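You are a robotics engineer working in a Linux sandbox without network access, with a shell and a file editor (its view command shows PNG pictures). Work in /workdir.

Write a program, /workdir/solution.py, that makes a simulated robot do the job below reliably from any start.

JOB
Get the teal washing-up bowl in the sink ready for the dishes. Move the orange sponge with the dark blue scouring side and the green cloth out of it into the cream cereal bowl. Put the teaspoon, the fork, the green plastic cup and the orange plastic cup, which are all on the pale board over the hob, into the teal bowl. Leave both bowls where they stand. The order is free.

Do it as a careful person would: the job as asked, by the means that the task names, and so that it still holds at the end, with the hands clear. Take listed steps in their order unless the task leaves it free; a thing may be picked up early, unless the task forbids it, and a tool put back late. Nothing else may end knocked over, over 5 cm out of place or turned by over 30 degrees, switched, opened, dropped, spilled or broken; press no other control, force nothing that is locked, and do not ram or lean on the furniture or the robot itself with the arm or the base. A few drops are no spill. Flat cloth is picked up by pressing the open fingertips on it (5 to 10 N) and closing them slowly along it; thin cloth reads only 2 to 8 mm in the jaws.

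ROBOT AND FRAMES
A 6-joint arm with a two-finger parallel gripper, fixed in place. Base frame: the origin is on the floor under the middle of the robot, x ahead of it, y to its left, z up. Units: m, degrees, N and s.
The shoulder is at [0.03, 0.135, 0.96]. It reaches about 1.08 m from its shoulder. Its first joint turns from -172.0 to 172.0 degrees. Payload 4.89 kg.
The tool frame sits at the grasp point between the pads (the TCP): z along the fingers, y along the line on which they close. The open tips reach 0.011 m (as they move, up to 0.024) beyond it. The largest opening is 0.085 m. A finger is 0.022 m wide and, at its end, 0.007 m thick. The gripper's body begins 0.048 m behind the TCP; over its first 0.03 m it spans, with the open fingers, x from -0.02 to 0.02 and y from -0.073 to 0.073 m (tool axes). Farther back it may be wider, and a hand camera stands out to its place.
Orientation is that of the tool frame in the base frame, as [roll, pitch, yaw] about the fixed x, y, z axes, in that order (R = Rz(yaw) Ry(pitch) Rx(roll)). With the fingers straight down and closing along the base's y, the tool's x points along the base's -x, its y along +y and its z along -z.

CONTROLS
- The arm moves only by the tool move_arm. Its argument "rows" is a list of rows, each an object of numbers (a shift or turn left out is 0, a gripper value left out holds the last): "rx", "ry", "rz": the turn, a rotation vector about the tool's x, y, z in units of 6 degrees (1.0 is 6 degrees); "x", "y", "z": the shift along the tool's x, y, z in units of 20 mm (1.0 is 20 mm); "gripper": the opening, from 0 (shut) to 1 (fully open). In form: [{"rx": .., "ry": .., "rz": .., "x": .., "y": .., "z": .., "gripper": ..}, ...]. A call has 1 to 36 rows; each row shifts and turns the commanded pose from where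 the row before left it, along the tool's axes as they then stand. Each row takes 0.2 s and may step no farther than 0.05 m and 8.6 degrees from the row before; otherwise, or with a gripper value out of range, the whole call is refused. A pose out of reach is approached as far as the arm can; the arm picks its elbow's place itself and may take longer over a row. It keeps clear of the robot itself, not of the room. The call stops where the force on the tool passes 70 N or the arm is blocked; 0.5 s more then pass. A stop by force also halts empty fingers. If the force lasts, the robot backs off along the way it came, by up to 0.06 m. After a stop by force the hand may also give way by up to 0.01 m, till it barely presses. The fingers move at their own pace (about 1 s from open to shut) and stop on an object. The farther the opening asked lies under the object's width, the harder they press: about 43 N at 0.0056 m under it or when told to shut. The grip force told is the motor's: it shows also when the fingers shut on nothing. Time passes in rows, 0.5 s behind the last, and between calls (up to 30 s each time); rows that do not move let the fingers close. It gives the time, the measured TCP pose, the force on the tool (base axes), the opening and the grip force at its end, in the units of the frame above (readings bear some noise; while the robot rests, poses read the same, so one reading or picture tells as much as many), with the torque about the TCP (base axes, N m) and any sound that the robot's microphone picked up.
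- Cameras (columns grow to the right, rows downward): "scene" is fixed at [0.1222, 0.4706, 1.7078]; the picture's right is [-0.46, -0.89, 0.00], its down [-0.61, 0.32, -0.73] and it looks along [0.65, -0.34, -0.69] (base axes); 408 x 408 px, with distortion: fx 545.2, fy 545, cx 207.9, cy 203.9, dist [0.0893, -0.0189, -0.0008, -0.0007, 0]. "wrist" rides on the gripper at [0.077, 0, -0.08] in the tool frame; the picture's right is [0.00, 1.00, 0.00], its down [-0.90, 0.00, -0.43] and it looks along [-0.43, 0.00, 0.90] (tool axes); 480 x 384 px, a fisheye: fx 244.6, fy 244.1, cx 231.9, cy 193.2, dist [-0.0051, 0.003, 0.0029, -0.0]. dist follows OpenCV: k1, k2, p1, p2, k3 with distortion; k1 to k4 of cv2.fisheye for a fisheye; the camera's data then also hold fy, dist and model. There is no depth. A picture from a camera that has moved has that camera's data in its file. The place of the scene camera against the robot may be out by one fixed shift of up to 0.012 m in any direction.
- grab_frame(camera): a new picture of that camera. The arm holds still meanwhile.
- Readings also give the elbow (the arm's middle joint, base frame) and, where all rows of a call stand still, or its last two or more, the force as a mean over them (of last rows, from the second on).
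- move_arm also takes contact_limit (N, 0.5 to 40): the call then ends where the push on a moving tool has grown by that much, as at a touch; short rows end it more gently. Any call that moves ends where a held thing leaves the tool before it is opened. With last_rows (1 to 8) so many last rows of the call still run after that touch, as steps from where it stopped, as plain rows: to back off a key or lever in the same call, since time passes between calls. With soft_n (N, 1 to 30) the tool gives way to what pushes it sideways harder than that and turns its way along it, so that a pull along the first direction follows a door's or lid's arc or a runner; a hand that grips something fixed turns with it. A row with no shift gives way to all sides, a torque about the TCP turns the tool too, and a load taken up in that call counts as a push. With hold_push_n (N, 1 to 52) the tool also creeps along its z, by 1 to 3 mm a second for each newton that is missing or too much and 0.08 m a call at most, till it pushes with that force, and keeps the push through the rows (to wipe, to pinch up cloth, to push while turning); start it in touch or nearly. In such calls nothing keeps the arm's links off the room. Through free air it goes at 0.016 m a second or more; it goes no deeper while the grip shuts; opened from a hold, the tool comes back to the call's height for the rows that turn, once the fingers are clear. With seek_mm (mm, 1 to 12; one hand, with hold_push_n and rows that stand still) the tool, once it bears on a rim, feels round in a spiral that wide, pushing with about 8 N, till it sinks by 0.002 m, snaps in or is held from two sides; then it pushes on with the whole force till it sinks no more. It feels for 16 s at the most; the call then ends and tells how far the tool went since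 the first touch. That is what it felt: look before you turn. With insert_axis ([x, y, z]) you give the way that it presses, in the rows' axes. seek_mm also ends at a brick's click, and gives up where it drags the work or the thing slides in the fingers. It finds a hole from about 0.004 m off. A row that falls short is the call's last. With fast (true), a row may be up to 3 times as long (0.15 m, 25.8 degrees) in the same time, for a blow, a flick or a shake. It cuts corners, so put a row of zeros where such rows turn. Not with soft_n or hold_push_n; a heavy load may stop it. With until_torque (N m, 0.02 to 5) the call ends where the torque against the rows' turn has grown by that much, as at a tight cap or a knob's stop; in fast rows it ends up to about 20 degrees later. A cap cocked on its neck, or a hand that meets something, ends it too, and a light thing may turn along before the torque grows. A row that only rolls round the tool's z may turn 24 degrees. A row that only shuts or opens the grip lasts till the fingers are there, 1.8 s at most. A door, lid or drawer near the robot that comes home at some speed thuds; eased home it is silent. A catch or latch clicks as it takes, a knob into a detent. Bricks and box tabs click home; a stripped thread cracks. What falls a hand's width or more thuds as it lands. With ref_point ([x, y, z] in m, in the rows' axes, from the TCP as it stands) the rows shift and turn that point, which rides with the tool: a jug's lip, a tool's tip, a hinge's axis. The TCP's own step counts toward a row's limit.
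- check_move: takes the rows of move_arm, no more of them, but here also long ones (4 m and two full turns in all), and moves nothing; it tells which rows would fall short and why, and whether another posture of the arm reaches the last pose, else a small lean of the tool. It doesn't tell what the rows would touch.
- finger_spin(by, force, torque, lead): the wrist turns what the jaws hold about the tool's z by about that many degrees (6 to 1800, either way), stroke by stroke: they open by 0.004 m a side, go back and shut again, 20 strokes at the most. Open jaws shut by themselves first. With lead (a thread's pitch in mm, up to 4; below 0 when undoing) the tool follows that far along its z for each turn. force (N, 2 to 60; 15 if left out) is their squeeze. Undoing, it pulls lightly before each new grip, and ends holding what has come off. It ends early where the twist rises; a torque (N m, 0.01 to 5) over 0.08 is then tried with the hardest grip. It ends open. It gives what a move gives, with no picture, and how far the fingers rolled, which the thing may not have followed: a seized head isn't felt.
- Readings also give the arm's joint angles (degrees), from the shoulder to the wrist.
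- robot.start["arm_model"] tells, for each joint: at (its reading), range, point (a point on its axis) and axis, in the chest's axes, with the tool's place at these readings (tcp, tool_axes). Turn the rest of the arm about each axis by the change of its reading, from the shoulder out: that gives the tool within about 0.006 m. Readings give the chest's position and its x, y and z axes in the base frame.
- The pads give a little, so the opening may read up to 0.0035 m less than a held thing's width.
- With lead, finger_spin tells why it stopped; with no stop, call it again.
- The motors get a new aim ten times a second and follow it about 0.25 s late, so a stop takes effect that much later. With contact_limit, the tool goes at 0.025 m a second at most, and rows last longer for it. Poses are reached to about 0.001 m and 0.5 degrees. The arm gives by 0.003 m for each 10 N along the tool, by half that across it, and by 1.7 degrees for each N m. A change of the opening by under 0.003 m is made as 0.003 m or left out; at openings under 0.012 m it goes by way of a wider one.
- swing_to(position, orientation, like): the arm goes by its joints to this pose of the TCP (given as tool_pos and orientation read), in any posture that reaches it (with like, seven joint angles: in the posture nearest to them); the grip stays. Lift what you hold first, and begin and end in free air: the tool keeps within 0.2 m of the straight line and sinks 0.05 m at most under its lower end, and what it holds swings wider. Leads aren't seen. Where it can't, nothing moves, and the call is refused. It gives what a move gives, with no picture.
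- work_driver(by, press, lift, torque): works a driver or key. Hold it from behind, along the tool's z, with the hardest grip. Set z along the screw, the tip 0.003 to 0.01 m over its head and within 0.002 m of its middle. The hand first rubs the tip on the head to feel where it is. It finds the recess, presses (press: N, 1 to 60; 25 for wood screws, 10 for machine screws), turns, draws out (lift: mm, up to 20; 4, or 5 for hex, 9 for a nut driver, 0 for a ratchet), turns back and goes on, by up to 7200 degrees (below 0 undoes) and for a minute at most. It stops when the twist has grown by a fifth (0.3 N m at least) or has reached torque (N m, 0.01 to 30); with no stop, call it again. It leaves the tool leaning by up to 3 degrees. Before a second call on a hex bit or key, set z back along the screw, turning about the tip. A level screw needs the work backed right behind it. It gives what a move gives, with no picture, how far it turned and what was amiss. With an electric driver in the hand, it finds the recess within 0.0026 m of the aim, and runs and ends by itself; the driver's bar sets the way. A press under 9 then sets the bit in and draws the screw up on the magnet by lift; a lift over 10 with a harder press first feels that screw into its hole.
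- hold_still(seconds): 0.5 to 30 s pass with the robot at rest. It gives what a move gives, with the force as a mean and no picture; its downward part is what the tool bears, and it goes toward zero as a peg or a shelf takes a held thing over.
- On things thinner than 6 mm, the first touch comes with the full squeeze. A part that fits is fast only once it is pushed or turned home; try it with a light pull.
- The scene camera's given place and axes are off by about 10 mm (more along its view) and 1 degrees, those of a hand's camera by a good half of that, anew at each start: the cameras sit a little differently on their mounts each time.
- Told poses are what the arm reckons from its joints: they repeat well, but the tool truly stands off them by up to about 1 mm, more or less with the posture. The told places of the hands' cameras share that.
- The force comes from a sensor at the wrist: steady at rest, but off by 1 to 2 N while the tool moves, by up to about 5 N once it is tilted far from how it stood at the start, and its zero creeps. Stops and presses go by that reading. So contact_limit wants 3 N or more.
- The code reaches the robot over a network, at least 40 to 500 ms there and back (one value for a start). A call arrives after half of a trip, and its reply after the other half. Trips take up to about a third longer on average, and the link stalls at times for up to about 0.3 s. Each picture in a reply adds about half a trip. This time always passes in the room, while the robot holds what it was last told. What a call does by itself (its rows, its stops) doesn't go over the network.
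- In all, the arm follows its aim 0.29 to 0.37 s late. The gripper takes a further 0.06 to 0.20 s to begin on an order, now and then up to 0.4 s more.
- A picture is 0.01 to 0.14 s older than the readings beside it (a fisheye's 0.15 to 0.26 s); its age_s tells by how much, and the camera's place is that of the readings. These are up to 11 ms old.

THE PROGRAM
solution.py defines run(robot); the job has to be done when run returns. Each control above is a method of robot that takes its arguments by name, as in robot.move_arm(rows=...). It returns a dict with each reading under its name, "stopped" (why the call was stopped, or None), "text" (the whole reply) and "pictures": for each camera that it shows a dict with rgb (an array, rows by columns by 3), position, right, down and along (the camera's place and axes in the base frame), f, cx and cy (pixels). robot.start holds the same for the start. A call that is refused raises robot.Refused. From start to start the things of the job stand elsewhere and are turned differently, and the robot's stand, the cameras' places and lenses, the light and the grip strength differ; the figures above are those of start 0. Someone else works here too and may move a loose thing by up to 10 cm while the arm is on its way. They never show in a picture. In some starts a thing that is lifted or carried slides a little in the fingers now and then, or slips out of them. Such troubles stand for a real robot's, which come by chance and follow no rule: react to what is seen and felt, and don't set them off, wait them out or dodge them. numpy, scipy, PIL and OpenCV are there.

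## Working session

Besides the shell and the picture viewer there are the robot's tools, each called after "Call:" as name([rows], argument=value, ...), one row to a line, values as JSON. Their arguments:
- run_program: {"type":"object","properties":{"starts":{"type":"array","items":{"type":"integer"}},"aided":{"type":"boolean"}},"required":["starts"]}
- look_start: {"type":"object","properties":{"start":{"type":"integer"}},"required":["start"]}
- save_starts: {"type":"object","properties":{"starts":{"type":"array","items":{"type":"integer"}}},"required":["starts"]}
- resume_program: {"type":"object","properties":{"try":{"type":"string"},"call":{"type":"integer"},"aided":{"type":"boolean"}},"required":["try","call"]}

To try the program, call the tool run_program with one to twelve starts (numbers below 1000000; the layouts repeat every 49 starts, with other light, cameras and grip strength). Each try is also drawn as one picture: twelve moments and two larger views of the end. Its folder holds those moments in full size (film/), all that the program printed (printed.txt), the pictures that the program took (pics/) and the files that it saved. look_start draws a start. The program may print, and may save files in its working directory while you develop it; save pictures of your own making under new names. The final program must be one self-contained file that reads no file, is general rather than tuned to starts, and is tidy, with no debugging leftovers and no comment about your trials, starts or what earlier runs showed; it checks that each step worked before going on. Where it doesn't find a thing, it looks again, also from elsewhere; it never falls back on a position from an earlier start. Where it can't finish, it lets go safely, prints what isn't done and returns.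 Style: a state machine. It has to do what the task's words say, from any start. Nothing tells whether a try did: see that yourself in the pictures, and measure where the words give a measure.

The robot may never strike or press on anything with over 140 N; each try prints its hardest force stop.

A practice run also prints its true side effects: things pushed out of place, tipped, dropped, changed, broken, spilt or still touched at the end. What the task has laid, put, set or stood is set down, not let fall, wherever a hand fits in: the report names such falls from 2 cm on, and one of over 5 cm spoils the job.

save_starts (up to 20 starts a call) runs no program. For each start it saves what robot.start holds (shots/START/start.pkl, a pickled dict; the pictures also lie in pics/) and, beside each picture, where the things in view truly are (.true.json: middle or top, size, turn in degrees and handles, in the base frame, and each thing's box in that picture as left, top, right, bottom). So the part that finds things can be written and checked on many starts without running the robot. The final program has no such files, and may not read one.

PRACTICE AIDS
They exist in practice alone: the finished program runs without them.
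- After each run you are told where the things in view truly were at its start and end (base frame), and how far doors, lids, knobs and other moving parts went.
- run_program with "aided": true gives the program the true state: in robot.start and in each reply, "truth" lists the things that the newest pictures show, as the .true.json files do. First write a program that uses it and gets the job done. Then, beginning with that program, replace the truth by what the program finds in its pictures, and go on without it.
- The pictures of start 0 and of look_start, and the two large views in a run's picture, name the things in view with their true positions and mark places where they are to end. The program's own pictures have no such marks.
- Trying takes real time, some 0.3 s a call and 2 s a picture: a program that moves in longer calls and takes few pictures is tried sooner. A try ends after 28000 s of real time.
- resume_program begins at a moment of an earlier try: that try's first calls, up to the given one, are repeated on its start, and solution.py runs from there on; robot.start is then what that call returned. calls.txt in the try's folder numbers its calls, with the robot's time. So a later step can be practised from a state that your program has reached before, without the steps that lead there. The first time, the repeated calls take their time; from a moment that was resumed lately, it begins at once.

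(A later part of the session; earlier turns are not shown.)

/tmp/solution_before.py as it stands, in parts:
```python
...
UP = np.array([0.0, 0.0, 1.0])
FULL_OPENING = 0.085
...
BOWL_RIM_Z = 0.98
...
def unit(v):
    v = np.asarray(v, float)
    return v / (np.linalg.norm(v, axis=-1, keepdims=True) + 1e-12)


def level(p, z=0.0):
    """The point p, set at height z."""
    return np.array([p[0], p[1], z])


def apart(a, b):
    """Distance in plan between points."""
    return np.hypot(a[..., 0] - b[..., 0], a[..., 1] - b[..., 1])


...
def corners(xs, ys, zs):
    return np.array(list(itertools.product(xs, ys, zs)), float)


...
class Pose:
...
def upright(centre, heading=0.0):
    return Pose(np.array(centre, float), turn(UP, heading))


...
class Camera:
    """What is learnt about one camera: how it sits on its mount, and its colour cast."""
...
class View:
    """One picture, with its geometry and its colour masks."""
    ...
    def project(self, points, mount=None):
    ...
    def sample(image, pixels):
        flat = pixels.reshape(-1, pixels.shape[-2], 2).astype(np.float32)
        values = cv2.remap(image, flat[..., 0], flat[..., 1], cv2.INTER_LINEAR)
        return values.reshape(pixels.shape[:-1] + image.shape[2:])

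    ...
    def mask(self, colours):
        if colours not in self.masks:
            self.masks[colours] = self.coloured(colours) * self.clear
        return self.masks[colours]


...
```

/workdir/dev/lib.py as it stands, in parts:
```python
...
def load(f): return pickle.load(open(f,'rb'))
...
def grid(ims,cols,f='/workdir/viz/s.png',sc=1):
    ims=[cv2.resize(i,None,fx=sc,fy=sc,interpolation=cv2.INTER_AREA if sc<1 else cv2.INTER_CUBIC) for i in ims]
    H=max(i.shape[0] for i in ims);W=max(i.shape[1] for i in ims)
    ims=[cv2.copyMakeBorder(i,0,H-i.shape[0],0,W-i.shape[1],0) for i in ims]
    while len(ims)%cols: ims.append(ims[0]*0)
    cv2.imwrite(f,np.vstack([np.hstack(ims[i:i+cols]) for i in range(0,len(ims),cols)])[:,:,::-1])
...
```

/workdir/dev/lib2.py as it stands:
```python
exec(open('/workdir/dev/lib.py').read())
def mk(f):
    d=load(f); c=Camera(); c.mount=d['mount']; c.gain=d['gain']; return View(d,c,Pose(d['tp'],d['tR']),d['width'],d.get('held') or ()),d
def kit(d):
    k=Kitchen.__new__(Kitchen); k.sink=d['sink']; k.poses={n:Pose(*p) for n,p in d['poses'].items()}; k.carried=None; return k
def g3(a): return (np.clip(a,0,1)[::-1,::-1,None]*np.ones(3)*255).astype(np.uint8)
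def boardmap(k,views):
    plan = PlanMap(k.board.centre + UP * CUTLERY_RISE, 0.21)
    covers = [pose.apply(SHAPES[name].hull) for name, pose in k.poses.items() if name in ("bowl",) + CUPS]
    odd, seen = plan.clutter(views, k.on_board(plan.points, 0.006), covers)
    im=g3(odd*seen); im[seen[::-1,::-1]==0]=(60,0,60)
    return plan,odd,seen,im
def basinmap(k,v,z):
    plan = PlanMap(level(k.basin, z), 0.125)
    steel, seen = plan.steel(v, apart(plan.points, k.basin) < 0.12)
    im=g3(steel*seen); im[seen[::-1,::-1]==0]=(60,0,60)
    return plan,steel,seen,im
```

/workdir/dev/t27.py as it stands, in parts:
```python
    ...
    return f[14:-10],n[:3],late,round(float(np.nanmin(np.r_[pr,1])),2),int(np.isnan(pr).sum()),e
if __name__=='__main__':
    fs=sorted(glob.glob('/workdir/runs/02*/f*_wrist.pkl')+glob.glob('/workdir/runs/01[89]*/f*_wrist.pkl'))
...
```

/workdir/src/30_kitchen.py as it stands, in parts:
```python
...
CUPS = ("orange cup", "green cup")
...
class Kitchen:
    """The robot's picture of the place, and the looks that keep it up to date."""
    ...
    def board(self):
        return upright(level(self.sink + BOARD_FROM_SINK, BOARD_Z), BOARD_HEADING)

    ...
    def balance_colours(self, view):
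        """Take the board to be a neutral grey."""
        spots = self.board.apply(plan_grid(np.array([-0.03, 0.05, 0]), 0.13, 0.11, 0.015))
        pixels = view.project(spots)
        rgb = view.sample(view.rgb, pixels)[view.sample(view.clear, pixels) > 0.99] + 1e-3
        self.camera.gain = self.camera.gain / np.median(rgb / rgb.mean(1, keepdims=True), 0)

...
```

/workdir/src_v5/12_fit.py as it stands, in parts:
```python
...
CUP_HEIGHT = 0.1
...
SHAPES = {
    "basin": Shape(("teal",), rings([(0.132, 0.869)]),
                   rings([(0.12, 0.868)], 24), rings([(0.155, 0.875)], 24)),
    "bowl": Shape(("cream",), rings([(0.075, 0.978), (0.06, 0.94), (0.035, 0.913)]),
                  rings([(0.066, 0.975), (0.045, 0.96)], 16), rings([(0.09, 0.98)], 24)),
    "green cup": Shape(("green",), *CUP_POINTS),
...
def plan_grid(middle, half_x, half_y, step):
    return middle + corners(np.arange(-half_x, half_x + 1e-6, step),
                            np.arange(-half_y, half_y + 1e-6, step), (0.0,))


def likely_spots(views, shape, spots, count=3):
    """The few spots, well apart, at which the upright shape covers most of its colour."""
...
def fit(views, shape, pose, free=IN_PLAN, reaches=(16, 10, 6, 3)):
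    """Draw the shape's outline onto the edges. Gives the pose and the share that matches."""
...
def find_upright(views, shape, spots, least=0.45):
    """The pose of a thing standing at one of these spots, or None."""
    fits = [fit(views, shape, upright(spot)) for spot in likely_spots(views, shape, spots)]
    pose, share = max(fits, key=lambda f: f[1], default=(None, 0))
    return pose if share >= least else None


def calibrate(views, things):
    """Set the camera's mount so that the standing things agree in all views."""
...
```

Call:
run_program(starts=[2943,2944,2946,2947,2948,2950,2951,2955,2969,2970])

```text
start 2943: the program ran to its end; ended at 305 s after 141 calls; force stops 0; side effects: none; picture: runs/049_start2943/film.png
truly, at the start (base frame, m): scouring sponge middle [0.895, -0.179, 0.819]; cereal bowl middle [0.717, 0.221, 0.946], turned 169.0 degrees; microfibre cloth middle [0.874, -0.088, 0.792], its own corners [[0.818, -0.024, 0.842], [0.789, -0.16, 0.805], [0.925, -0.096, 0.812], [0.947, -0.06, 0.824]], 41% lying open; teaspoon middle [0.86, 0.343, 0.919], turned -175.0 degrees; washing-up bowl middle [0.866, -0.111, 0.824], turned -87.0 degrees; fork middle [0.725, 0.434, 0.923], turned 2.0 degrees; plastic cup middle [0.929, 0.21, 0.962], turned 94.0 degrees; plastic cup middle [0.903, 0.428, 0.962], turned -53.0 degrees
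truly, at the end (base frame, m): scouring sponge middle [0.714, 0.195, 0.971]; cereal bowl middle [0.717, 0.226, 0.946], turned 169.0 degrees; microfibre cloth middle [0.724, 0.249, 0.966], its own corners [[0.7, 0.278, 0.945], [0.712, 0.194, 0.925], [0.745, 0.261, 0.934], [0.724, 0.276, 0.94]], 16% lying open; teaspoon middle [0.864, -0.11, 0.781], turned -80.0 degrees; washing-up bowl middle [0.866, -0.111, 0.824], turned -87.0 degrees; fork middle [0.864, -0.109, 0.816], turned -80.0 degrees; plastic cup middle [0.82, -0.113, 0.824], turned 73.0 degrees; plastic cup middle [0.918, -0.113, 0.824], turned -88.0 degrees
truly, parts that move: flame guard turns from 0 (shut) to 94 (open) degrees: 94 at the start, 94 to 94 on the way, 94 at the end; rear ring knob turns from 0 (shut) to 150 (open) degrees: 0 at the start, 0 to 0 on the way, 0 at the end; front ring knob turns from 0 (shut) to 150 (open) degrees: 0 at the start, 0 to 0 on the way, 0 at the end; large ring knob turns from 0 (shut) to 150 (open) degrees: 0 at the start, 0 to 0 on the way, 0 at the end; folding leaf turns from 0 (shut) to 165 (open) degrees: -0 at the start, -0 to -0 on the way, -0 at the end; sink plug's pull ring turns from 0 (shut) to 180 (open) degrees: -0 at the start, -0 to -0 on the way, -0 at the end; worktop lid turns from 0 (shut) to 97 (open) degrees: 97 at the start, 97 to 97 on the way, 97 at the end; tap spout turns from 0 (shut) to 90 (open) degrees: 0 at the start, 0 to 0 on the way, 0 at the end
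Moving the cloth.
Moving the sponge.
Moving the teaspoon.
Moving the fork.
Moving the green cup.
Moving the orange cup.
The job is done.

start 2944: the program ran to its end; ended at 332 s after 142 calls; force stops 0; side effects: none; picture: runs/049_start2944/film.png
truly, at the start (base frame, m): scouring sponge middle [0.845, -0.229, 0.819]; cereal bowl middle [0.682, 0.187, 0.946], turned -51.0 degrees; microfibre cloth middle [0.824, -0.138, 0.792], its own corners [[0.768, -0.074, 0.842], [0.739, -0.21, 0.805], [0.875, -0.146, 0.812], [0.897, -0.11, 0.824]], 41% lying open; teaspoon middle [0.711, 0.346, 0.919], turned 158.0 degrees; washing-up bowl middle [0.816, -0.161, 0.824], turned -87.0 degrees; fork middle [0.69, 0.42, 0.923], turned 0.0 degrees; plastic cup middle [0.874, 0.111, 0.962], turned 174.0 degrees; plastic cup middle [0.87, 0.305, 0.962], turned 151.0 degrees
truly, at the end (base frame, m): scouring sponge middle [0.679, 0.163, 0.975]; cereal bowl middle [0.68, 0.195, 0.946], turned -52.0 degrees; microfibre cloth middle [0.69, 0.216, 0.963], its own corners [[0.675, 0.247, 0.944], [0.643, 0.201, 0.929], [0.701, 0.226, 0.928], [0.693, 0.237, 0.933]], 16% lying open; teaspoon middle [0.816, -0.162, 0.781], turned 100.0 degrees; washing-up bowl middle [0.816, -0.158, 0.824], turned -87.0 degrees; fork middle [0.815, -0.159, 0.818], turned -80.0 degrees; plastic cup middle [0.768, -0.159, 0.824], turned 154.0 degrees; plastic cup middle [0.865, -0.157, 0.824], turned 119.0 degrees
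truly, parts that move: flame guard turns from 0 (shut) to 94 (open) degrees: 94 at the start, 94 to 94 on the way, 94 at the end; rear ring knob turns from 0 (shut) to 150 (open) degrees: 0 at the start, 0 to 0 on the way, 0 at the end; front ring knob turns from 0 (shut) to 150 (open) degrees: 0 at the start, 0 to 0 on the way, 0 at the end; large ring knob turns from 0 (shut) to 150 (open) degrees: 0 at the start, 0 to 0 on the way, 0 at the end; folding leaf turns from 0 (shut) to 165 (open) degrees: -0 at the start, -0 to -0 on the way, -0 at the end; sink plug's pull ring turns from 0 (shut) to 180 (open) degrees: -0 at the start, -0 to -0 on the way, -0 at the end; worktop lid turns from 0 (shut) to 97 (open) degrees: 97 at the start, 97 to 97 on the way, 97 at the end; tap spout turns from 0 (shut) to 90 (open) degrees: 0 at the start, 0 to 0 on the way, 0 at the end
Moving the cloth.
Moving the sponge.
Moving the teaspoon.
Moving the fork.
Moving the green cup.
Moving the orange cup.
The job is done.

start 2946: the program ran to its end; ended at 410 s after 170 calls; force stops 0; side effects: none; picture: runs/049_start2946/film.png
truly, at the start (base frame, m): scouring sponge middle [0.945, -0.279, 0.819]; cereal bowl middle [0.805, 0.127, 0.946], turned -11.0 degrees; microfibre cloth middle [0.924, -0.188, 0.792], its own corners [[0.868, -0.124, 0.842], [0.839, -0.26, 0.805], [0.975, -0.196, 0.812], [0.997, -0.16, 0.824]], 41% lying open; teaspoon middle [0.899, 0.339, 0.919], turned 87.0 degrees; washing-up bowl middle [0.916, -0.211, 0.824], turned -87.0 degrees; fork middle [0.763, 0.377, 0.923], turned -160.0 degrees; plastic cup middle [0.954, 0.098, 0.962], turned -4.0 degrees; plastic cup middle [0.988, 0.285, 0.962], turned -98.0 degrees
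truly, at the end (base frame, m): scouring sponge middle [0.806, 0.121, 0.969]; cereal bowl middle [0.808, 0.133, 0.946], turned -7.0 degrees; microfibre cloth middle [0.814, 0.174, 0.96], its own corners [[0.773, 0.144, 0.928], [0.792, 0.126, 0.923], [0.832, 0.154, 0.922], [0.794, 0.214, 0.915]], 21% lying open; teaspoon middle [0.914, -0.213, 0.781], turned 101.0 degrees; washing-up bowl middle [0.914, -0.211, 0.824], turned -87.0 degrees; fork middle [0.913, -0.209, 0.816], turned 101.0 degrees; plastic cup middle [0.866, -0.222, 0.824], turned -4.0 degrees; plastic cup middle [0.961, -0.197, 0.824], turned -129.0 degrees; hob cover board middle [0.837, 0.229, 0.906], turned -93.0 degrees
truly, parts that move: flame guard turns from 0 (shut) to 94 (open) degrees: 94 at the start, 94 to 94 on the way, 94 at the end; rear ring knob turns from 0 (shut) to 150 (open) degrees: 0 at the start, 0 to 0 on the way, 0 at the end; front ring knob turns from 0 (shut) to 150 (open) degrees: 0 at the start, 0 to 0 on the way, 0 at the end; large ring knob turns from 0 (shut) to 150 (open) degrees: 0 at the start, 0 to 0 on the way, 0 at the end; folding leaf turns from 0 (shut) to 165 (open) degrees: -0 at the start, -0 to -0 on the way, -0 at the end; sink plug's pull ring turns from 0 (shut) to 180 (open) degrees: -0 at the start, -0 to -0 on the way, -0 at the end; tap spout turns from 0 (shut) to 90 (open) degrees: 0 at the start, 0 to 0 on the way, 0 at the end; hot tap turns from 0 (shut) to 120 (open) degrees: 0 at the start, 0 to 0 on the way, 0 at the end
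Moving the cloth.
Moving the sponge.
VERIFY: the sponge is not seen in its bowl
Moving the sponge.
Moving the teaspoon.
Moving the fork.
Moving the green cup.
Moving the orange cup.
The job is done.

start 2947: the program ran to its end; ended at 353 s after 152 calls; force stops 0; side effects: none; picture: runs/049_start2947/film.png
truly, at the start (base frame, m): scouring sponge middle [0.895, -0.229, 0.819]; cereal bowl middle [0.721, 0.183, 0.946], turned 31.0 degrees; microfibre cloth middle [0.874, -0.138, 0.792], its own corners [[0.818, -0.074, 0.842], [0.789, -0.21, 0.805], [0.925, -0.146, 0.812], [0.947, -0.11, 0.824]], 41% lying open; teaspoon middle [0.763, 0.343, 0.919], turned 175.0 degrees; washing-up bowl middle [0.866, -0.161, 0.824], turned -87.0 degrees; fork middle [0.74, 0.42, 0.923], turned 0.0 degrees; plastic cup middle [0.923, 0.145, 0.962], turned 115.0 degrees; plastic cup middle [0.934, 0.428, 0.962], turned -83.0 degrees; hob cover board middle [0.787, 0.279, 0.906], turned -93.0 degrees
truly, at the end (base frame, m): scouring sponge middle [0.717, 0.15, 0.974]; cereal bowl middle [0.721, 0.184, 0.946], turned 31.0 degrees; microfibre cloth middle [0.736, 0.212, 0.967], its own corners [[0.72, 0.224, 0.932], [0.735, 0.165, 0.923], [0.774, 0.167, 0.947], [0.718, 0.228, 0.934]], 22% lying open; teaspoon middle [0.865, -0.158, 0.781], turned -80.0 degrees; washing-up bowl middle [0.866, -0.159, 0.824], turned -87.0 degrees; fork middle [0.866, -0.161, 0.816], turned -79.0 degrees; plastic cup middle [0.82, -0.171, 0.824], turned 114.0 degrees; plastic cup middle [0.915, -0.146, 0.824], turned -124.0 degrees; hob cover board middle [0.787, 0.279, 0.906], turned -93.0 degrees
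truly, parts that move: flame guard turns from 0 (shut) to 94 (open) degrees: 94 at the start, 94 to 94 on the way, 94 at the end; folding leaf turns from 0 (shut) to 165 (open) degrees: -0 at the start, -0 to -0 on the way, -0 at the end; sink plug's pull ring turns from 0 (shut) to 180 (open) degrees: -0 at the start, -0 to -0 on the way, -0 at the end; worktop lid turns from 0 (shut) to 97 (open) degrees: 97 at the start, 97 to 97 on the way, 97 at the end; tap spout turns from 0 (shut) to 90 (open) degrees: 0 at the start, 0 to 0 on the way, 0 at the end; hot tap turns from 0 (shut) to 120 (open) degrees: 0 at the start, 0 to 0 on the way, 0 at the end; cold tap turns from 0 (shut) to 120 (open) degrees: 0 at the start, 0 to 0 on the way, 0 at the end; spout hinge turns from 0 (shut) to 88 (open) degrees: 0 at the start, 0 to 0 on the way, 0 at the end
Moving the cloth.
GRASP: stopped in row 5: the held thing left the tool; the commanded pose is now the measured one
Moving the cloth.
Moving the sponge.
Moving the teaspoon.
Moving the fork.
Moving the green cup.
Moving the orange cup.
The job is done.

start 2948: the program ran to its end; ended at 321 s after 140 calls; force stops 0; side effects: none; picture: runs/049_start2948/film.png
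truly, at the start (base frame, m): scouring sponge middle [0.845, -0.229, 0.819]; cereal bowl middle [0.67, 0.189, 0.946], turned -16.0 degrees; microfibre cloth middle [0.824, -0.138, 0.792], its own corners [[0.768, -0.074, 0.842], [0.739, -0.21, 0.805], [0.875, -0.146, 0.812], [0.897, -0.11, 0.824]], 41% lying open; teaspoon middle [0.717, 0.326, 0.919], turned 14.0 degrees; washing-up bowl middle [0.816, -0.16, 0.824], turned -87.0 degrees; fork middle [0.664, 0.396, 0.923], turned -174.0 degrees; plastic cup middle [0.855, 0.146, 0.962], turned -141.0 degrees; plastic cup middle [0.861, 0.422, 0.962], turned -71.0 degrees
truly, at the end (base frame, m): scouring sponge middle [0.672, 0.153, 0.982]; cereal bowl middle [0.67, 0.198, 0.946], turned -17.0 degrees; microfibre cloth middle [0.677, 0.214, 0.962], its own corners [[0.642, 0.223, 0.929], [0.648, 0.198, 0.937], [0.717, 0.226, 0.959], [0.702, 0.216, 0.928]], 16% lying open; teaspoon middle [0.816, -0.161, 0.781], turned -80.0 degrees; washing-up bowl middle [0.817, -0.161, 0.824], turned -87.0 degrees; fork middle [0.816, -0.159, 0.817], turned 100.0 degrees; plastic cup middle [0.769, -0.161, 0.824], turned -161.0 degrees; plastic cup middle [0.866, -0.161, 0.824], turned -111.0 degrees
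truly, parts that move: flame guard turns from 0 (shut) to 94 (open) degrees: 94 at the start, 94 to 94 on the way, 94 at the end; front ring knob turns from 0 (shut) to 150 (open) degrees: 0 at the start, 0 to 0 on the way, 0 at the end; folding leaf turns from 0 (shut) to 165 (open) degrees: -0 at the start, -0 to -0 on the way, -0 at the end; sink plug's pull ring turns from 0 (shut) to 180 (open) degrees: -0 at the start, -0 to -0 on the way, -0 at the end; worktop lid turns from 0 (shut) to 97 (open) degrees: 97 at the start, 97 to 97 on the way, 97 at the end; tap spout turns from 0 (shut) to 90 (open) degrees: 0 at the start, 0 to 0 on the way, 0 at the end; hot tap turns from 0 (shut) to 120 (open) degrees: 0 at the start, 0 to 0 on the way, 0 at the end; cold tap turns from 0 (shut) to 120 (open) degrees: 0 at the start, 0 to 0 on the way, 0 at the end
Moving the cloth.
Moving the sponge.
Moving the teaspoon.
Moving the fork.
Moving the green cup.
Moving the orange cup.
The job is done.

start 2950: the program ran to its end; ended at 280 s after 141 calls; force stops 0; side effects: none; picture: runs/049_start2950/film.png
truly, at the start (base frame, m): scouring sponge middle [0.845, -0.229, 0.819]; cereal bowl middle [0.709, 0.16, 0.946], turned 11.0 degrees; microfibre cloth middle [0.824, -0.138, 0.792], its own corners [[0.768, -0.074, 0.842], [0.739, -0.21, 0.805], [0.875, -0.146, 0.812], [0.897, -0.11, 0.824]], 41% lying open; teaspoon middle [0.787, 0.359, 0.919], turned -90.0 degrees; washing-up bowl middle [0.816, -0.161, 0.824], turned -87.0 degrees; fork middle [0.642, 0.388, 0.923], turned -6.0 degrees; plastic cup middle [0.86, 0.18, 0.962], turned -90.0 degrees; plastic cup middle [0.859, 0.393, 0.962], turned -1.0 degrees
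truly, at the end (base frame, m): scouring sponge middle [0.708, 0.124, 0.976]; cereal bowl middle [0.71, 0.161, 0.946], turned 10.0 degrees; microfibre cloth middle [0.712, 0.194, 0.96], its own corners [[0.689, 0.156, 0.923], [0.69, 0.143, 0.923], [0.751, 0.177, 0.934], [0.688, 0.229, 0.93]], 24% lying open; teaspoon middle [0.814, -0.158, 0.781], turned -81.0 degrees; washing-up bowl middle [0.815, -0.158, 0.824], turned -87.0 degrees; fork middle [0.815, -0.161, 0.816], turned -79.0 degrees; plastic cup middle [0.769, -0.169, 0.824], turned -94.0 degrees; plastic cup middle [0.865, -0.157, 0.824], turned -38.0 degrees
truly, parts that move: flame guard turns from 0 (shut) to 94 (open) degrees: 94 at the start, 94 to 94 on the way, 94 at the end; rear ring knob turns from 0 (shut) to 150 (open) degrees: 0 at the start, 0 to 0 on the way, 0 at the end; front ring knob turns from 0 (shut) to 150 (open) degrees: 0 at the start, 0 to 0 on the way, 0 at the end; large ring knob turns from 0 (shut) to 150 (open) degrees: 0 at the start, 0 to 0 on the way, 0 at the end; folding leaf turns from 0 (shut) to 165 (open) degrees: -0 at the start, -0 to -0 on the way, -0 at the end; sink plug's pull ring turns from 0 (shut) to 180 (open) degrees: -0 at the start, -0 to -0 on the way, -0 at the end; tap spout turns from 0 (shut) to 90 (open) degrees: 0 at the start, 0 to 0 on the way, 0 at the end; hot tap turns from 0 (shut) to 120 (open) degrees: 0 at the start, 0 to 0 on the way, 0 at the end
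Moving the cloth.
Moving the sponge.
Moving the teaspoon.
Moving the fork.
Moving the green cup.
Moving the orange cup.
The job is done.

start 2951: the program ran to its end; ended at 299 s after 144 calls; force stops 0; side effects: none; picture: runs/049_start2951/film.png
truly, at the start (base frame, m): scouring sponge middle [0.945, -0.179, 0.819]; cereal bowl middle [0.79, 0.23, 0.946], turned -90.0 degrees; microfibre cloth middle [0.924, -0.088, 0.792], its own corners [[0.868, -0.024, 0.842], [0.839, -0.16, 0.805], [0.975, -0.096, 0.812], [0.997, -0.06, 0.824]], 41% lying open; teaspoon middle [0.724, 0.35, 0.919], turned 8.0 degrees; washing-up bowl middle [0.916, -0.111, 0.824], turned -87.0 degrees; fork middle [0.741, 0.427, 0.923], turned 167.0 degrees; plastic cup middle [0.929, 0.204, 0.962], turned -117.0 degrees; plastic cup middle [0.999, 0.422, 0.962], turned -1.0 degrees
truly, at the end (base frame, m): scouring sponge middle [0.788, 0.203, 0.976]; cereal bowl middle [0.791, 0.24, 0.946], turned -90.0 degrees; microfibre cloth middle [0.795, 0.26, 0.966], its own corners [[0.768, 0.277, 0.934], [0.808, 0.213, 0.925], [0.837, 0.274, 0.951], [0.792, 0.287, 0.936]], 16% lying open; teaspoon middle [0.911, -0.123, 0.781], turned 99.0 degrees; washing-up bowl middle [0.908, -0.118, 0.824], turned -87.0 degrees; fork middle [0.908, -0.12, 0.816], turned -85.0 degrees; plastic cup middle [0.862, -0.116, 0.824], turned -137.0 degrees; plastic cup middle [0.959, -0.117, 0.824], turned -33.0 degrees
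truly, parts that move: flame guard turns from 0 (shut) to 94 (open) degrees: 94 at the start, 94 to 94 on the way, 94 at the end; rear ring knob turns from 0 (shut) to 150 (open) degrees: 0 at the start, 0 to 0 on the way, 0 at the end; front ring knob turns from 0 (shut) to 150 (open) degrees: 0 at the start, 0 to 0 on the way, 0 at the end; folding leaf turns from 0 (shut) to 165 (open) degrees: -0 at the start, -0 to -0 on the way, -0 at the end; large ring knob turns from 0 (shut) to 150 (open) degrees: 0 at the start, 0 to 0 on the way, 0 at the end; sink plug's pull ring turns from 0 (shut) to 180 (open) degrees: -0 at the start, -0 to -0 on the way, -0 at the end; worktop lid turns from 0 (shut) to 97 (open) degrees: 97 at the start, 97 to 97 on the way, 97 at the end; tap spout turns from 0 (shut) to 90 (open) degrees: 0 at the start, 0 to 0 on the way, 0 at the end
Moving the cloth.
Moving the sponge.
Moving the teaspoon.
Moving the fork.
Moving the green cup.
Moving the orange cup.
The job is done.

start 2955: the program ran to its end; ended at 327 s after 141 calls; force stops 0; side effects: none; picture: runs/049_start2955/film.png
truly, at the start (base frame, m): scouring sponge middle [0.845, -0.229, 0.819]; cereal bowl middle [0.673, 0.149, 0.946], turned 175.0 degrees; microfibre cloth middle [0.824, -0.138, 0.792], its own corners [[0.768, -0.074, 0.842], [0.739, -0.21, 0.805], [0.875, -0.146, 0.812], [0.897, -0.11, 0.824]], 41% lying open; teaspoon middle [0.762, 0.325, 0.919], turned -15.0 degrees; washing-up bowl middle [0.816, -0.16, 0.824], turned -87.0 degrees; fork middle [0.675, 0.417, 0.923], turned -12.0 degrees; plastic cup middle [0.845, 0.137, 0.962], turned 15.0 degrees; plastic cup middle [0.867, 0.43, 0.962], turned -72.0 degrees
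truly, at the end (base frame, m): scouring sponge middle [0.674, 0.121, 0.975]; cereal bowl middle [0.675, 0.157, 0.946], turned 175.0 degrees; microfibre cloth middle [0.682, 0.173, 0.963], its own corners [[0.659, 0.198, 0.934], [0.67, 0.127, 0.923], [0.709, 0.192, 0.938], [0.675, 0.205, 0.937]], 19% lying open; teaspoon middle [0.815, -0.159, 0.781], turned -80.0 degrees; washing-up bowl middle [0.816, -0.159, 0.824], turned -87.0 degrees; fork middle [0.815, -0.162, 0.817], turned -80.0 degrees; plastic cup middle [0.77, -0.172, 0.824], turned 14.0 degrees; plastic cup middle [0.865, -0.158, 0.824], turned -111.0 degrees
truly, parts that move: flame guard turns from 0 (shut) to 94 (open) degrees: 94 at the start, 94 to 94 on the way, 94 at the end; front ring knob turns from 0 (shut) to 150 (open) degrees: 0 at the start, 0 to 0 on the way, 0 at the end; rear ring knob turns from 0 (shut) to 150 (open) degrees: 0 at the start, 0 to 0 on the way, 0 at the end; folding leaf turns from 0 (shut) to 165 (open) degrees: -0 at the start, -0 to -0 on the way, -0 at the end; sink plug's pull ring turns from 0 (shut) to 180 (open) degrees: -0 at the start, -0 to -0 on the way, -0 at the end; worktop lid turns from 0 (shut) to 97 (open) degrees: 97 at the start, 97 to 97 on the way, 97 at the end; tap spout turns from 0 (shut) to 90 (open) degrees: 0 at the start, 0 to 0 on the way, 0 at the end; hot tap turns from 0 (shut) to 120 (open) degrees: 0 at the start, 0 to 0 on the way, 0 at the end
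Moving the cloth.
Moving the sponge.
Moving the teaspoon.
Moving the fork.
Moving the green cup.
Moving the orange cup.
The job is done.

start 2969: the program ran to its end; ended at 290 s after 141 calls; force stops 0; side effects: none; picture: runs/049_start2969/film.png
truly, at the start (base frame, m): scouring sponge middle [0.895, -0.229, 0.819]; cereal bowl middle [0.758, 0.183, 0.946], turned 80.0 degrees; microfibre cloth middle [0.874, -0.138, 0.792], its own corners [[0.818, -0.074, 0.842], [0.789, -0.21, 0.805], [0.925, -0.146, 0.812], [0.947, -0.11, 0.824]], 41% lying open; teaspoon middle [0.671, 0.352, 0.919], turned -8.0 degrees; washing-up bowl middle [0.866, -0.161, 0.824], turned -87.0 degrees; fork middle [0.74, 0.42, 0.923], turned 0.0 degrees; plastic cup middle [0.929, 0.132, 0.962], turned -116.0 degrees; plastic cup middle [0.939, 0.347, 0.962], turned -72.0 degrees
truly, at the end (base frame, m): scouring sponge middle [0.755, 0.156, 0.973]; cereal bowl middle [0.758, 0.193, 0.946], turned 79.0 degrees; microfibre cloth middle [0.765, 0.218, 0.965], its own corners [[0.755, 0.236, 0.935], [0.731, 0.199, 0.923], [0.791, 0.17, 0.93], [0.761, 0.244, 0.94]], 17% lying open; teaspoon middle [0.864, -0.154, 0.781], turned -80.0 degrees; washing-up bowl middle [0.865, -0.158, 0.824], turned -87.0 degrees; fork middle [0.865, -0.16, 0.817], turned -79.0 degrees; plastic cup middle [0.815, -0.157, 0.824], turned -132.0 degrees; plastic cup middle [0.914, -0.157, 0.824], turned -105.0 degrees
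truly, parts that move: flame guard turns from 0 (shut) to 94 (open) degrees: 94 at the start, 94 to 94 on the way, 94 at the end; front ring knob turns from 0 (shut) to 150 (open) degrees: 0 at the start, 0 to 0 on the way, 0 at the end; folding leaf turns from 0 (shut) to 165 (open) degrees: -0 at the start, -0 to -0 on the way, -0 at the end; sink plug's pull ring turns from 0 (shut) to 180 (open) degrees: -0 at the start, -0 to -0 on the way, -0 at the end; worktop lid turns from 0 (shut) to 97 (open) degrees: 97 at the start, 97 to 97 on the way, 97 at the end; tap spout turns from 0 (shut) to 90 (open) degrees: 0 at the start, 0 to 0 on the way, 0 at the end; hot tap turns from 0 (shut) to 120 (open) degrees: 0 at the start, 0 to 0 on the way, 0 at the end; cold tap turns from 0 (shut) to 120 (open) degrees: 0 at the start, 0 to 0 on the way, 0 at the end
Moving the cloth.
Moving the sponge.
Moving the teaspoon.
Moving the fork.
Moving the green cup.
Moving the orange cup.
The job is done.

start 2970: the program ran to its end; ended at 328 s after 146 calls; force stops 0; side effects: none; picture: runs/049_start2970/film.png
truly, at the start (base frame, m): scouring sponge middle [0.895, -0.179, 0.819]; cereal bowl middle [0.715, 0.226, 0.946], turned 36.0 degrees; microfibre cloth middle [0.874, -0.088, 0.792], its own corners [[0.818, -0.024, 0.842], [0.789, -0.16, 0.805], [0.925, -0.096, 0.812], [0.947, -0.06, 0.824]], 41% lying open; teaspoon middle [0.653, 0.384, 0.919], turned 165.0 degrees; washing-up bowl middle [0.866, -0.11, 0.824], turned -87.0 degrees; fork middle [0.816, 0.444, 0.923], turned -114.0 degrees; plastic cup middle [0.918, 0.186, 0.962], turned -148.0 degrees; plastic cup middle [0.938, 0.337, 0.962], turned -31.0 degrees
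truly, at the end (base frame, m): scouring sponge middle [0.716, 0.201, 0.978]; cereal bowl middle [0.718, 0.236, 0.946], turned 35.0 degrees; microfibre cloth middle [0.735, 0.252, 0.97], its own corners [[0.702, 0.265, 0.925], [0.696, 0.251, 0.926], [0.764, 0.273, 0.952], [0.741, 0.275, 0.934]], 20% lying open; teaspoon middle [0.865, -0.111, 0.781], turned -81.0 degrees; washing-up bowl middle [0.864, -0.106, 0.824], turned -88.0 degrees; fork middle [0.864, -0.104, 0.816], turned 100.0 degrees; plastic cup middle [0.817, -0.107, 0.824], turned -170.0 degrees; plastic cup middle [0.913, -0.093, 0.824], turned -53.0 degrees
truly, parts that move: flame guard turns from 0 (shut) to 94 (open) degrees: 94 at the start, 94 to 94 on the way, 94 at the end; rear ring knob turns from 0 (shut) to 150 (open) degrees: 0 at the start, 0 to 0 on the way, 0 at the end; front ring knob turns from 0 (shut) to 150 (open) degrees: 0 at the start, 0 to 0 on the way, 0 at the end; large ring knob turns from 0 (shut) to 150 (open) degrees: 0 at the start, 0 to 0 on the way, 0 at the end; folding leaf turns from 0 (shut) to 165 (open) degrees: -0 at the start, -0 to -0 on the way, -0 at the end; sink plug's pull ring turns from 0 (shut) to 180 (open) degrees: -0 at the start, -0 to -0 on the way, -0 at the end; worktop lid turns from 0 (shut) to 97 (open) degrees: 97 at the start, 97 to 97 on the way, 97 at the end; tap spout turns from 0 (shut) to 90 (open) degrees: 0 at the start, 0 to 0 on the way, 0 at the end
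Moving the cloth.
Moving the sponge.
Moving the teaspoon.
Moving the fork.
Moving the green cup.
Moving the orange cup.
The job is done.
```

```bash
cd /workdir && python - <<'E'
import json,glob
from PIL import Image, ImageDraw
sel=[]
for f in sorted(glob.glob('runs/049_start2946/pics/*_wrist.png')):
    p=json.load(open(f[:-4]+'.json'))['position']; n=int(f.split('/')[-1][:3])
    if n>28 and 0.0<p[1]<0.2 and p[2]>1.15: sel.append((f,p))
print([f.split('/')[-1][:3] for f,_ in sel])
sel=sel[:7]+sel[-1:]
W=Image.new('RGB',(336*4,269*2))
for i,(f,p) in enumerate(sel):
    im=Image.open(f).convert('RGB').resize((336,269))
    ImageDraw.Draw(im).text((5,5),f.split('/')[-1][:3]+str([round(v,3) for v in p]),fill='yellow')
    W.paste(im,(336*(i%4),269*(i//4)))
W.save('viz/f2946.png')
E
```

```text
['032', '041', '069', '077', '086', '101', '103', '111', '187', '194', '196']
```

View /workdir/viz/f2946.png

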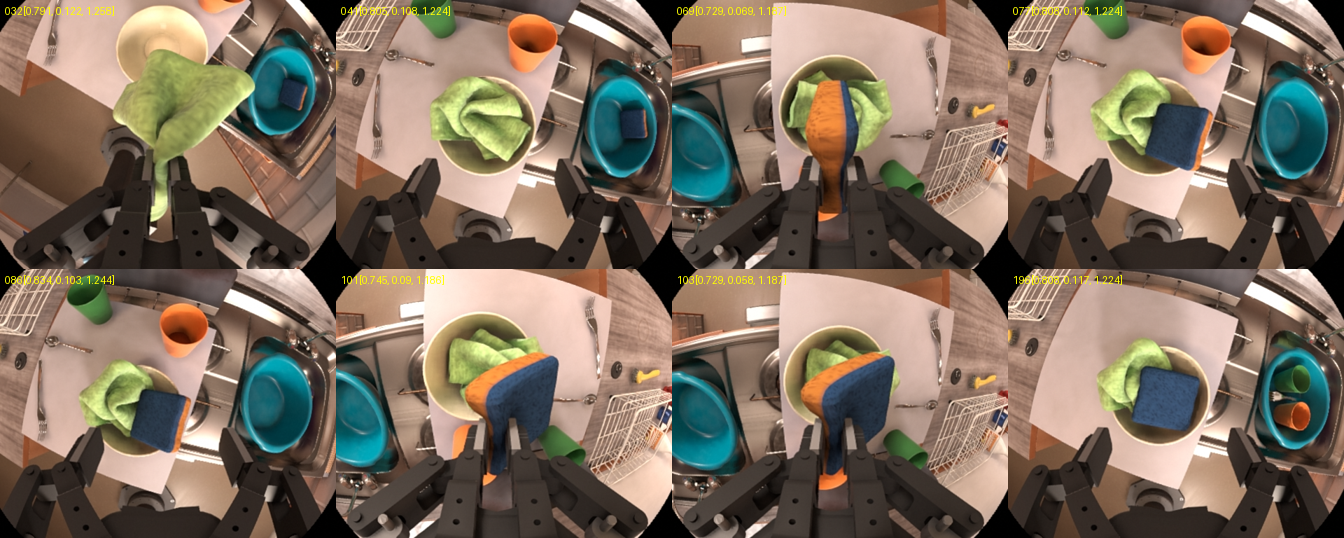

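```bash
cd /workdir && cat > dev/u4.py <<'E'
exec(open('/workdir/dev/lib2.py').read())
from PIL import Image
import os
def view(r,n,cam):
    j=json.load(open(f'{r}/pics/{n}_wrist.json')); j={a:np.array(b) if isinstance(b,list) else b for a,b in j.items()}
    j['rgb']=np.array(Image.open(f'{r}/pics/{n}_wrist.png').convert('RGB')); return View(j,cam)
r='/workdir/runs/049_start2946'
k=Kitchen.__new__(Kitchen); k.sink=np.array([.916,-.211,0]); k.camera=Camera()
ns=sorted(f.split('/')[-1][:3] for f in glob.glob(r+'/pics/*_wrist.png'))
k.balance_colours(view(r,ns[2],k.camera)); print(ns[:4],k.camera.gain)
for n,box in (('077',(165,215,215,265)),('196',(165,215,200,255))):
    v=view(r,n,k.camera); hsv=cv2.cvtColor(v.rgb,cv2.COLOR_RGB2HSV)[box[0]:box[1],box[2]:box[3]].reshape(-1,3)
    print(n,np.percentile(hsv,[5,50,95],axis=0).round(2).T.tolist())
    spots = plan_grid(np.array([.806,.133,BOWL_RIM_Z]), 0.12, 0.12, 0.002); ins=apart(spots,np.array([.806,.133]))<.088
    for c in (('orange','blue'),('lime',)):
        a=v.sample(v.mask(c), v.project(spots))*.002**2; print('  ',c,a[ins].sum().round(4),a[~ins].sum().round(4))
    print('   bowl',(find_upright([v],SHAPES['bowl'],plan_grid(np.array([.805,.127,0]),.12,.12,.01)) or Pose(None,None)).centre)
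E
python dev/u4.py; sed -n 20,75p src/12_fit.py; for n in 077 079 081 084 086; do cut -c1-45 runs/049_start2946/pics/${n}_wrist.json 2>/dev/null; done
```

```text
['000', '001', '005', '006'] [0.87647856 1.03455009 1.12004689]
077 [[209.02, 210.68, 212.52], [0.53, 0.54, 0.57], [0.27, 0.32, 0.35]]
   ('orange', 'blue') 0.0066 0.0008
   ('lime',) 0.0083 0.0015
   bowl None
196 [[212.38, 212.91, 213.57], [0.58, 0.59, 0.59], [0.45, 0.49, 0.52]]
   ('orange', 'blue') 0.0067 1e-04
   ('lime',) 0.0055 0.0012
   bowl [0.81529423 0.14108495 0.        ]
                  rings([(0.066, 0.975), (0.045, 0.96)], 16), rings([(0.09, 0.98)], 24)),
    "green cup": Shape(("green",), *CUP_POINTS),
    "orange cup": Shape(("orange",), *CUP_POINTS),
    "sponge": Shape(("orange", "blue"), corners(*[(-h, h) for h in SPONGE_HALF]),
                    0.9 * SPONGE_HALF * corners(*[np.linspace(-1, 1, n) for n in (6, 6, 2)])),
}

# What a fit may change: shifts along x, y and z, then turns about them.
IN_PLAN, TURNING_IN_PLAN, IN_SPACE = (0, 1), (0, 1, 5), (0, 1, 2, 3, 4, 5)


def plan_grid(middle, half_x, half_y, step):
    return middle + corners(np.arange(-half_x, half_x + 1e-6, step),
                            np.arange(-half_y, half_y + 1e-6, step), (0.0,))


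def likely_spots(views, shape, spots, count=3):
    """The few spots, well apart, at which the upright shape covers most of its colour."""
    score = np.zeros(len(spots))
    for view in views:
        mask = view.mask(shape.colours)
        score += view.sample(mask, view.project(spots[:, None] + shape.inner)).mean(1)
        if shape.beside is not None:
            score -= view.sample(mask, view.project(spots[:, None] + shape.beside)).mean(1)
    best = []
    while len(best) < count and score.max() > 0.2:
        best.append(spots[score.argmax()])
        score[np.linalg.norm(spots - best[-1], axis=1) < 0.04] = 0
    return best


def outline(view, shape, pose, count=64):
    """Evenly spaced points of the shape's outline (own frame), with their picture normals."""
    pixels = view.project(pose.apply(shape.hull))
    a = cv2.convexHull(pixels.astype(np.float32), returnPoints=False)[:, 0]
    b = np.roll(a, -1)
    sides = pixels[b] - pixels[a]
    lengths = np.linalg.norm(sides, axis=1) + 1e-9
    ends = np.cumsum(lengths)
    s = (np.arange(count) + 0.5) * ends[-1] / count
    i = np.searchsorted(ends, s)
    part = ((ends[i] - s) / lengths[i])[:, None]
    points = shape.hull[a[i]] * part + shape.hull[b[i]] * (1 - part)
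    return points, unit(sides[i, ::-1] * [1, -1])


def trace(view, shape, pose, reach):
    """Seek the thing's edge within reach pixels of its expected outline.

    Gives the outline points with an edge, their normals, the edges, and how many are in sight.
    """
    points, normals = outline(view, shape, pose)
    pixels = view.project(pose.apply(points))
    offsets = np.arange(-reach - 4, reach + 4.1, 0.5)
    lines = pixels[:, None] + normals[:, None] * offsets[:, None]
    clear = ndimage.minimum_filter1d(view.sample(view.clear, lines), 13, axis=1) > 0.99
{"position": [0.8076, 0.1115, 1.224], "right"
{"position": [0.839, -0.2811, 1.0746], "right
{"position": [0.8337, 0.1026, 1.2442], "right
```

```bash
cd /workdir && sed -n 14,20p src/12_fit.py && sed -n 76,143p src/12_fit.py && cat src/16_soft.py | head -22 && cat > dev/u5.py <<'E'
exec(open('/workdir/dev/lib2.py').read())
from PIL import Image
def view(r,n,cam,w=FULL_OPENING,held=()):
    j=json.load(open(f'{r}/pics/{n}_wrist.json')); j={a:np.array(b) if isinstance(b,list) else b for a,b in j.items()}
    j['rgb']=np.array(Image.open(f'{r}/pics/{n}_wrist.png').convert('RGB'))
    y=j['right']; z=unit(-0.43*j['down']+0.9*j['along']); x=np.cross(y,z)
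    return View(j,cam,Pose(j['position']-0.077*x+0.08*z,np.array([x,y,z]).T),w,held)
def setup(r,sink):
    k=Kitchen.__new__(Kitchen); k.sink=np.array(sink); k.camera=Camera(); k.carried=None
    ns=sorted(f.split('/')[-1][:3] for f in glob.glob(r+'/pics/*_wrist.png'))
    i=[abs(view(r,n,k.camera).tool.centre[2]-1.16)<.003 for n in ns[:6]].index(True)
    k.balance_colours(view(r,ns[i],k.camera)); views=[view(r,n,k.camera) for n in ns[i+1:i+6]]; board=k.board.centre
    middles = {"basin": k.sink, "bowl": level(board), **dict.fromkeys(CUPS, board + UP * CUP_HEIGHT / 2)}
    k.poses = {name: upright(spot) for name, middle in middles.items() for spot in likely_spots(views, SHAPES[name], plan_grid(middle, 0.21, 0.21, 0.01), 1)}
    calibrate(views,k.poses); return k,ns[i+6:]
if __name__=='__main__':
    r='/workdir/runs/049_start2946'; k,ns=setup(r,[.916,-.211,0]); print(k.bowl); ims=[]
    for n in ('041','077','086','111'):
        v=view(r,n,k.camera); S=SHAPES['bowl']
        print(n,[(s.round(2)[:2],)+(lambda p,q:(p.centre.round(3)[:2],round(q,2)))(*fit([v],S,upright(s))) for s in likely_spots([v],S,plan_grid(k.bowl,.12,.12,.01))], 'true',round(fit([v],S,upright([.806,.133,0]))[1],2))
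        im=v.picture['rgb'].copy(); im[v.mask(S.colours)>0]//=2; ims.append(im)
    grid(ims,4,sc=.7)
E
python dev/u5.py
```

```text
SPONGE_HALF = np.array([0.04, 0.041, 0.011])

SHAPES = {
    "basin": Shape(("teal",), rings([(0.132, 0.869)]),
                   rings([(0.12, 0.868)], 24), rings([(0.155, 0.875)], 24)),
    "bowl": Shape(("cream",), rings([(0.075, 0.978), (0.06, 0.94), (0.035, 0.913)]),
                  rings([(0.066, 0.975), (0.045, 0.96)], 16), rings([(0.09, 0.98)], 24)),
    step = ndimage.correlate1d(view.sample(view.mask(shape.colours), lines),
                               np.r_[np.ones(7), 0, -np.ones(7)] / 7, axis=1)
    slope = np.linalg.norm(np.gradient(view.sample(view.rgb, lines), axis=1), axis=2)
    merit = (step > 0.45) * clear * (abs(offsets) <= reach) * slope / (1 + (offsets / reach) ** 2)
    weight = slope ** 2 * (abs(offsets - offsets[merit.argmax(1), None]) <= 2) + 1e-12
    edges = pixels + normals * ((weight @ offsets) / weight.sum(1))[:, None]
    found = merit.max(1) > 0
    return points[found], normals[found], edges[found], clear[:, len(offsets) // 2].sum()


def shifted(pose, free, values):
    change = np.zeros(6)
    change[list(free)] = values
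    return Pose(pose.centre + change[:3], Rotation.from_rotvec(change[3:]).as_matrix() @ pose.axes)


def misfit(view, pose, traced, mount=None):
    points, normals, edges, _ = traced
    return ((view.project(pose.apply(points), mount) - edges) * normals).sum(1)


def fit(views, shape, pose, free=IN_PLAN, reaches=(16, 10, 6, 3)):
    """Draw the shape's outline onto the edges. Gives the pose and the share that matches."""
    scale = np.array([0.01] * 3 + [0.25] * 3)[list(free)]
    for reach in reaches:
        traces = [trace(view, shape, pose, reach) for view in views]

        def residuals(x):
            moved = shifted(pose, free, x * scale)
            return np.concatenate([x] + [misfit(v, moved, t) for v, t in zip(views, traces)])

        x = least_squares(residuals, np.zeros(len(free)), loss="cauchy", f_scale=reach / 3,
                          max_nfev=12).x
        pose = shifted(pose, free, x * scale)
    matched = sum((abs(misfit(v, pose, t)) < 2).sum() for v, t in zip(views, traces))
    return pose, matched / max(sum(t[3] for t in traces), 28)


def find_upright(views, shape, spots, least=0.45):
    """The pose of a thing standing at one of these spots, or None."""
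    fits = [fit(views, shape, upright(spot)) for spot in likely_spots(views, shape, spots)]
    pose, share = max(fits, key=lambda f: f[1], default=(None, 0))
    return pose if share >= least else None


def calibrate(views, things):
    """Set the camera's mount so that the standing things agree in all views."""
    camera, spread = views[0].camera, np.array([0.004] * 3 + [0.008] * 3)
    names = list(things)
    for reach in (12, 6, 3, 3):
        traces = [(k, view, trace(view, SHAPES[name], things[name], reach))
                  for k, name in enumerate(names) for view in views]

        def poses(x):
            return [shifted(things[name], IN_PLAN, 0.01 * x[6 + 2 * k:8 + 2 * k])
                    for k, name in enumerate(names)]

        def residuals(x):
            moved = poses(x)
            return np.concatenate([x] + [misfit(view, moved[k], traced, x[:6] * spread)
                                         for k, view, traced in traces])

        x = least_squares(residuals, np.r_[camera.mount / spread, np.zeros(2 * len(names))],
                          loss="cauchy", f_scale=reach / 3, max_nfev=15).x
        camera.mount = x[:6] * spread
        things.update(zip(names, poses(x)))


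def block(middle, half, heights, step):
    """A block of spots around a place, indexed by x, y and height."""
    axis = np.arange(-half, half + 1e-6, step)
    return level(middle) + corners(axis, axis, heights).reshape(len(axis), len(axis), -1, 3)


def colour_blobs(views, colours, spots):
    """Clusters of the spots that have the colour in every view that sees them, largest first."""
    seen = np.zeros(spots.shape[:-1])
    hits = np.zeros(spots.shape[:-1])
    for view in views:
        pixels = view.project(spots.reshape(len(spots), -1, 3))
        clear = view.sample(view.clear, pixels).reshape(seen.shape) > 0.99
        seen += clear
        hits += clear & (view.sample(view.mask(colours), pixels).reshape(seen.shape) > 0.5)
    labels, _ = ndimage.label((hits == seen) & (hits >= min(2, len(views))))
    sizes = np.bincount(labels.ravel())[1:]
    return [spots[labels == k + 1] for k in np.argsort(-sizes) if sizes[k] >= 20]


def find_tilted(views, shape, spots, attitudes, least):
    """The pose of a thing in this block of spots, near one of these attitudes, or None."""
[0.80498061 0.12808815 0.        ]
041 [(array([0.8 , 0.14]), array([0.805, 0.131]), np.float64(0.59)), (array([0.81, 0.18]), array([0.806, 0.136]), np.float64(0.42)), (array([0.74, 0.09]), array([0.743, 0.093]), np.float64(0.12))] true 0.59
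077 [(array([0.8 , 0.16]), array([0.808, 0.147]), np.float64(0.25)), (array([0.84, 0.18]), array([0.823, 0.167]), np.float64(0.14)), (array([0.81, 0.21]), array([0.807, 0.21 ]), np.float64(0.16))] true 0.36
086 [(array([0.81, 0.15]), array([0.807, 0.147]), np.float64(0.29)), (array([0.8 , 0.19]), array([0.806, 0.149]), np.float64(0.27)), (array([0.84, 0.18]), array([0.837, 0.176]), np.float64(0.1))] true 0.29
111 [(array([0.8 , 0.15]), array([0.808, 0.137]), np.float64(0.63)), (array([0.83, 0.18]), array([0.809, 0.149]), np.float64(0.2)), (array([0.79, 0.11]), array([0.808, 0.137]), np.float64(0.63))] true 0.63
```

View /workdir/viz/s.png

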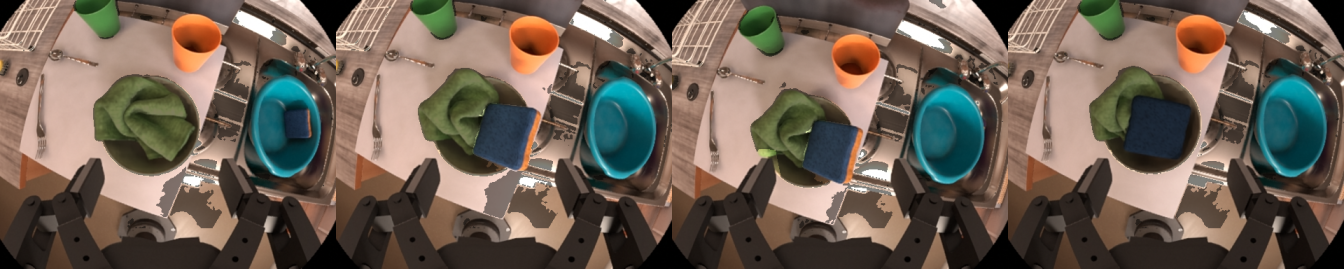

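```bash
cd /workdir && cat > dev/u6.py <<'E'
exec(open('/workdir/dev/u5.py').read().split("if __name__")[0])
r='/workdir/runs/049_start2946'; k,ns=setup(r,[.916,-.211,0]); S=SHAPES['bowl']
print([n for n in ns if 60<int(n)<112])
for n in [n for n in ns if 76<int(n)<100]:
    v=view(r,n,k.camera); res=Counter()
    for d in corners(np.arange(-.004,.006,.002),np.arange(-.004,.006,.002),(0,)):
        fits=[fit([v],S,upright(s)) for s in likely_spots([v],S,plan_grid(np.array([.807,.134,0])+d,.12,.12,.01))]
        p,q=max(fits,key=lambda f:f[1],default=(None,0))
        if q>=.4: res[(tuple(float(x) for x in p.centre.round(2)[:2]),round(float(q),2))]+=1
    print(n,v.picture['position'],dict(res))
v=view(r,'077',k.camera)
for b in ([.807,.134],[.824,.157],[.81,.18],[.81,.21]):
    b=np.array(b+[BOWL_RIM_Z]); spots=plan_grid(b,.12,.12,.002); a=v.sample(v.mask(SHAPES['sponge'].colours),v.project(spots))*.002**2
    print(b,a[apart(spots,b)<.088].sum().round(4))
E
python dev/u6.py; sed -n 48,64p runs/049_start2946/calls.txt | tr '\n' ';'; cat runs/049_start2946/printed.txt
```

```text
['069', '077', '081', '083', '086', '088', '090', '099', '101', '103', '111']
077 [0.8076 0.1115 1.224 ] {((0.71, 0.02), 0.46): 3}
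081 [ 0.839  -0.2811  1.0746] {}
083 [ 0.7973 -0.2379  1.065 ] {}
086 [0.8337 0.1026 1.2442] {((0.69, 0.01), 0.57): 1, ((0.69, 0.0), 0.5): 1}
088 [0.8538 0.2918 1.2443] {((0.8, 0.16), 0.54): 10, ((0.79, 0.16), 0.54): 5, ((0.79, 0.16), 0.5): 2, ((0.79, 0.16), 0.46): 7, ((0.8, 0.16), 0.46): 1}
090 [0.7135 0.2621 1.244 ] {((0.81, 0.15), 0.4): 1}
099 [ 0.6334 -0.041   1.1857] {((0.82, 0.15), 0.4): 15, ((0.82, 0.15), 0.42): 4, ((0.82, 0.15), 0.44): 3}
[0.807 0.134 0.98 ] 0.0067
[0.824 0.157 0.98 ] 0.0049
[0.81 0.18 0.98] 0.0031
[0.81 0.21 0.98] 0.0007
48 117.8 s move_arm;49 119.3 s move_arm;50 122.3 s move_arm;51 126.9 s move_arm;52 127.2 s grab_frame;53 129.4 s move_arm;54 133.2 s move_arm;55 134.9 s move_arm;56 137.3 s move_arm;57 143.8 s move_arm;58 144.1 s grab_frame;59 152.6 s move_arm;60 153.8 s move_arm;61 154.1 s grab_frame;62 158.2 s move_arm;63 158.5 s grab_frame;64 165.7 s move_arm;Moving the cloth.
Moving the sponge.
VERIFY: the sponge is not seen in its bowl
Moving the sponge.
Moving the teaspoon.
Moving the fork.
Moving the green cup.
Moving the orange cup.
The job is done.
```

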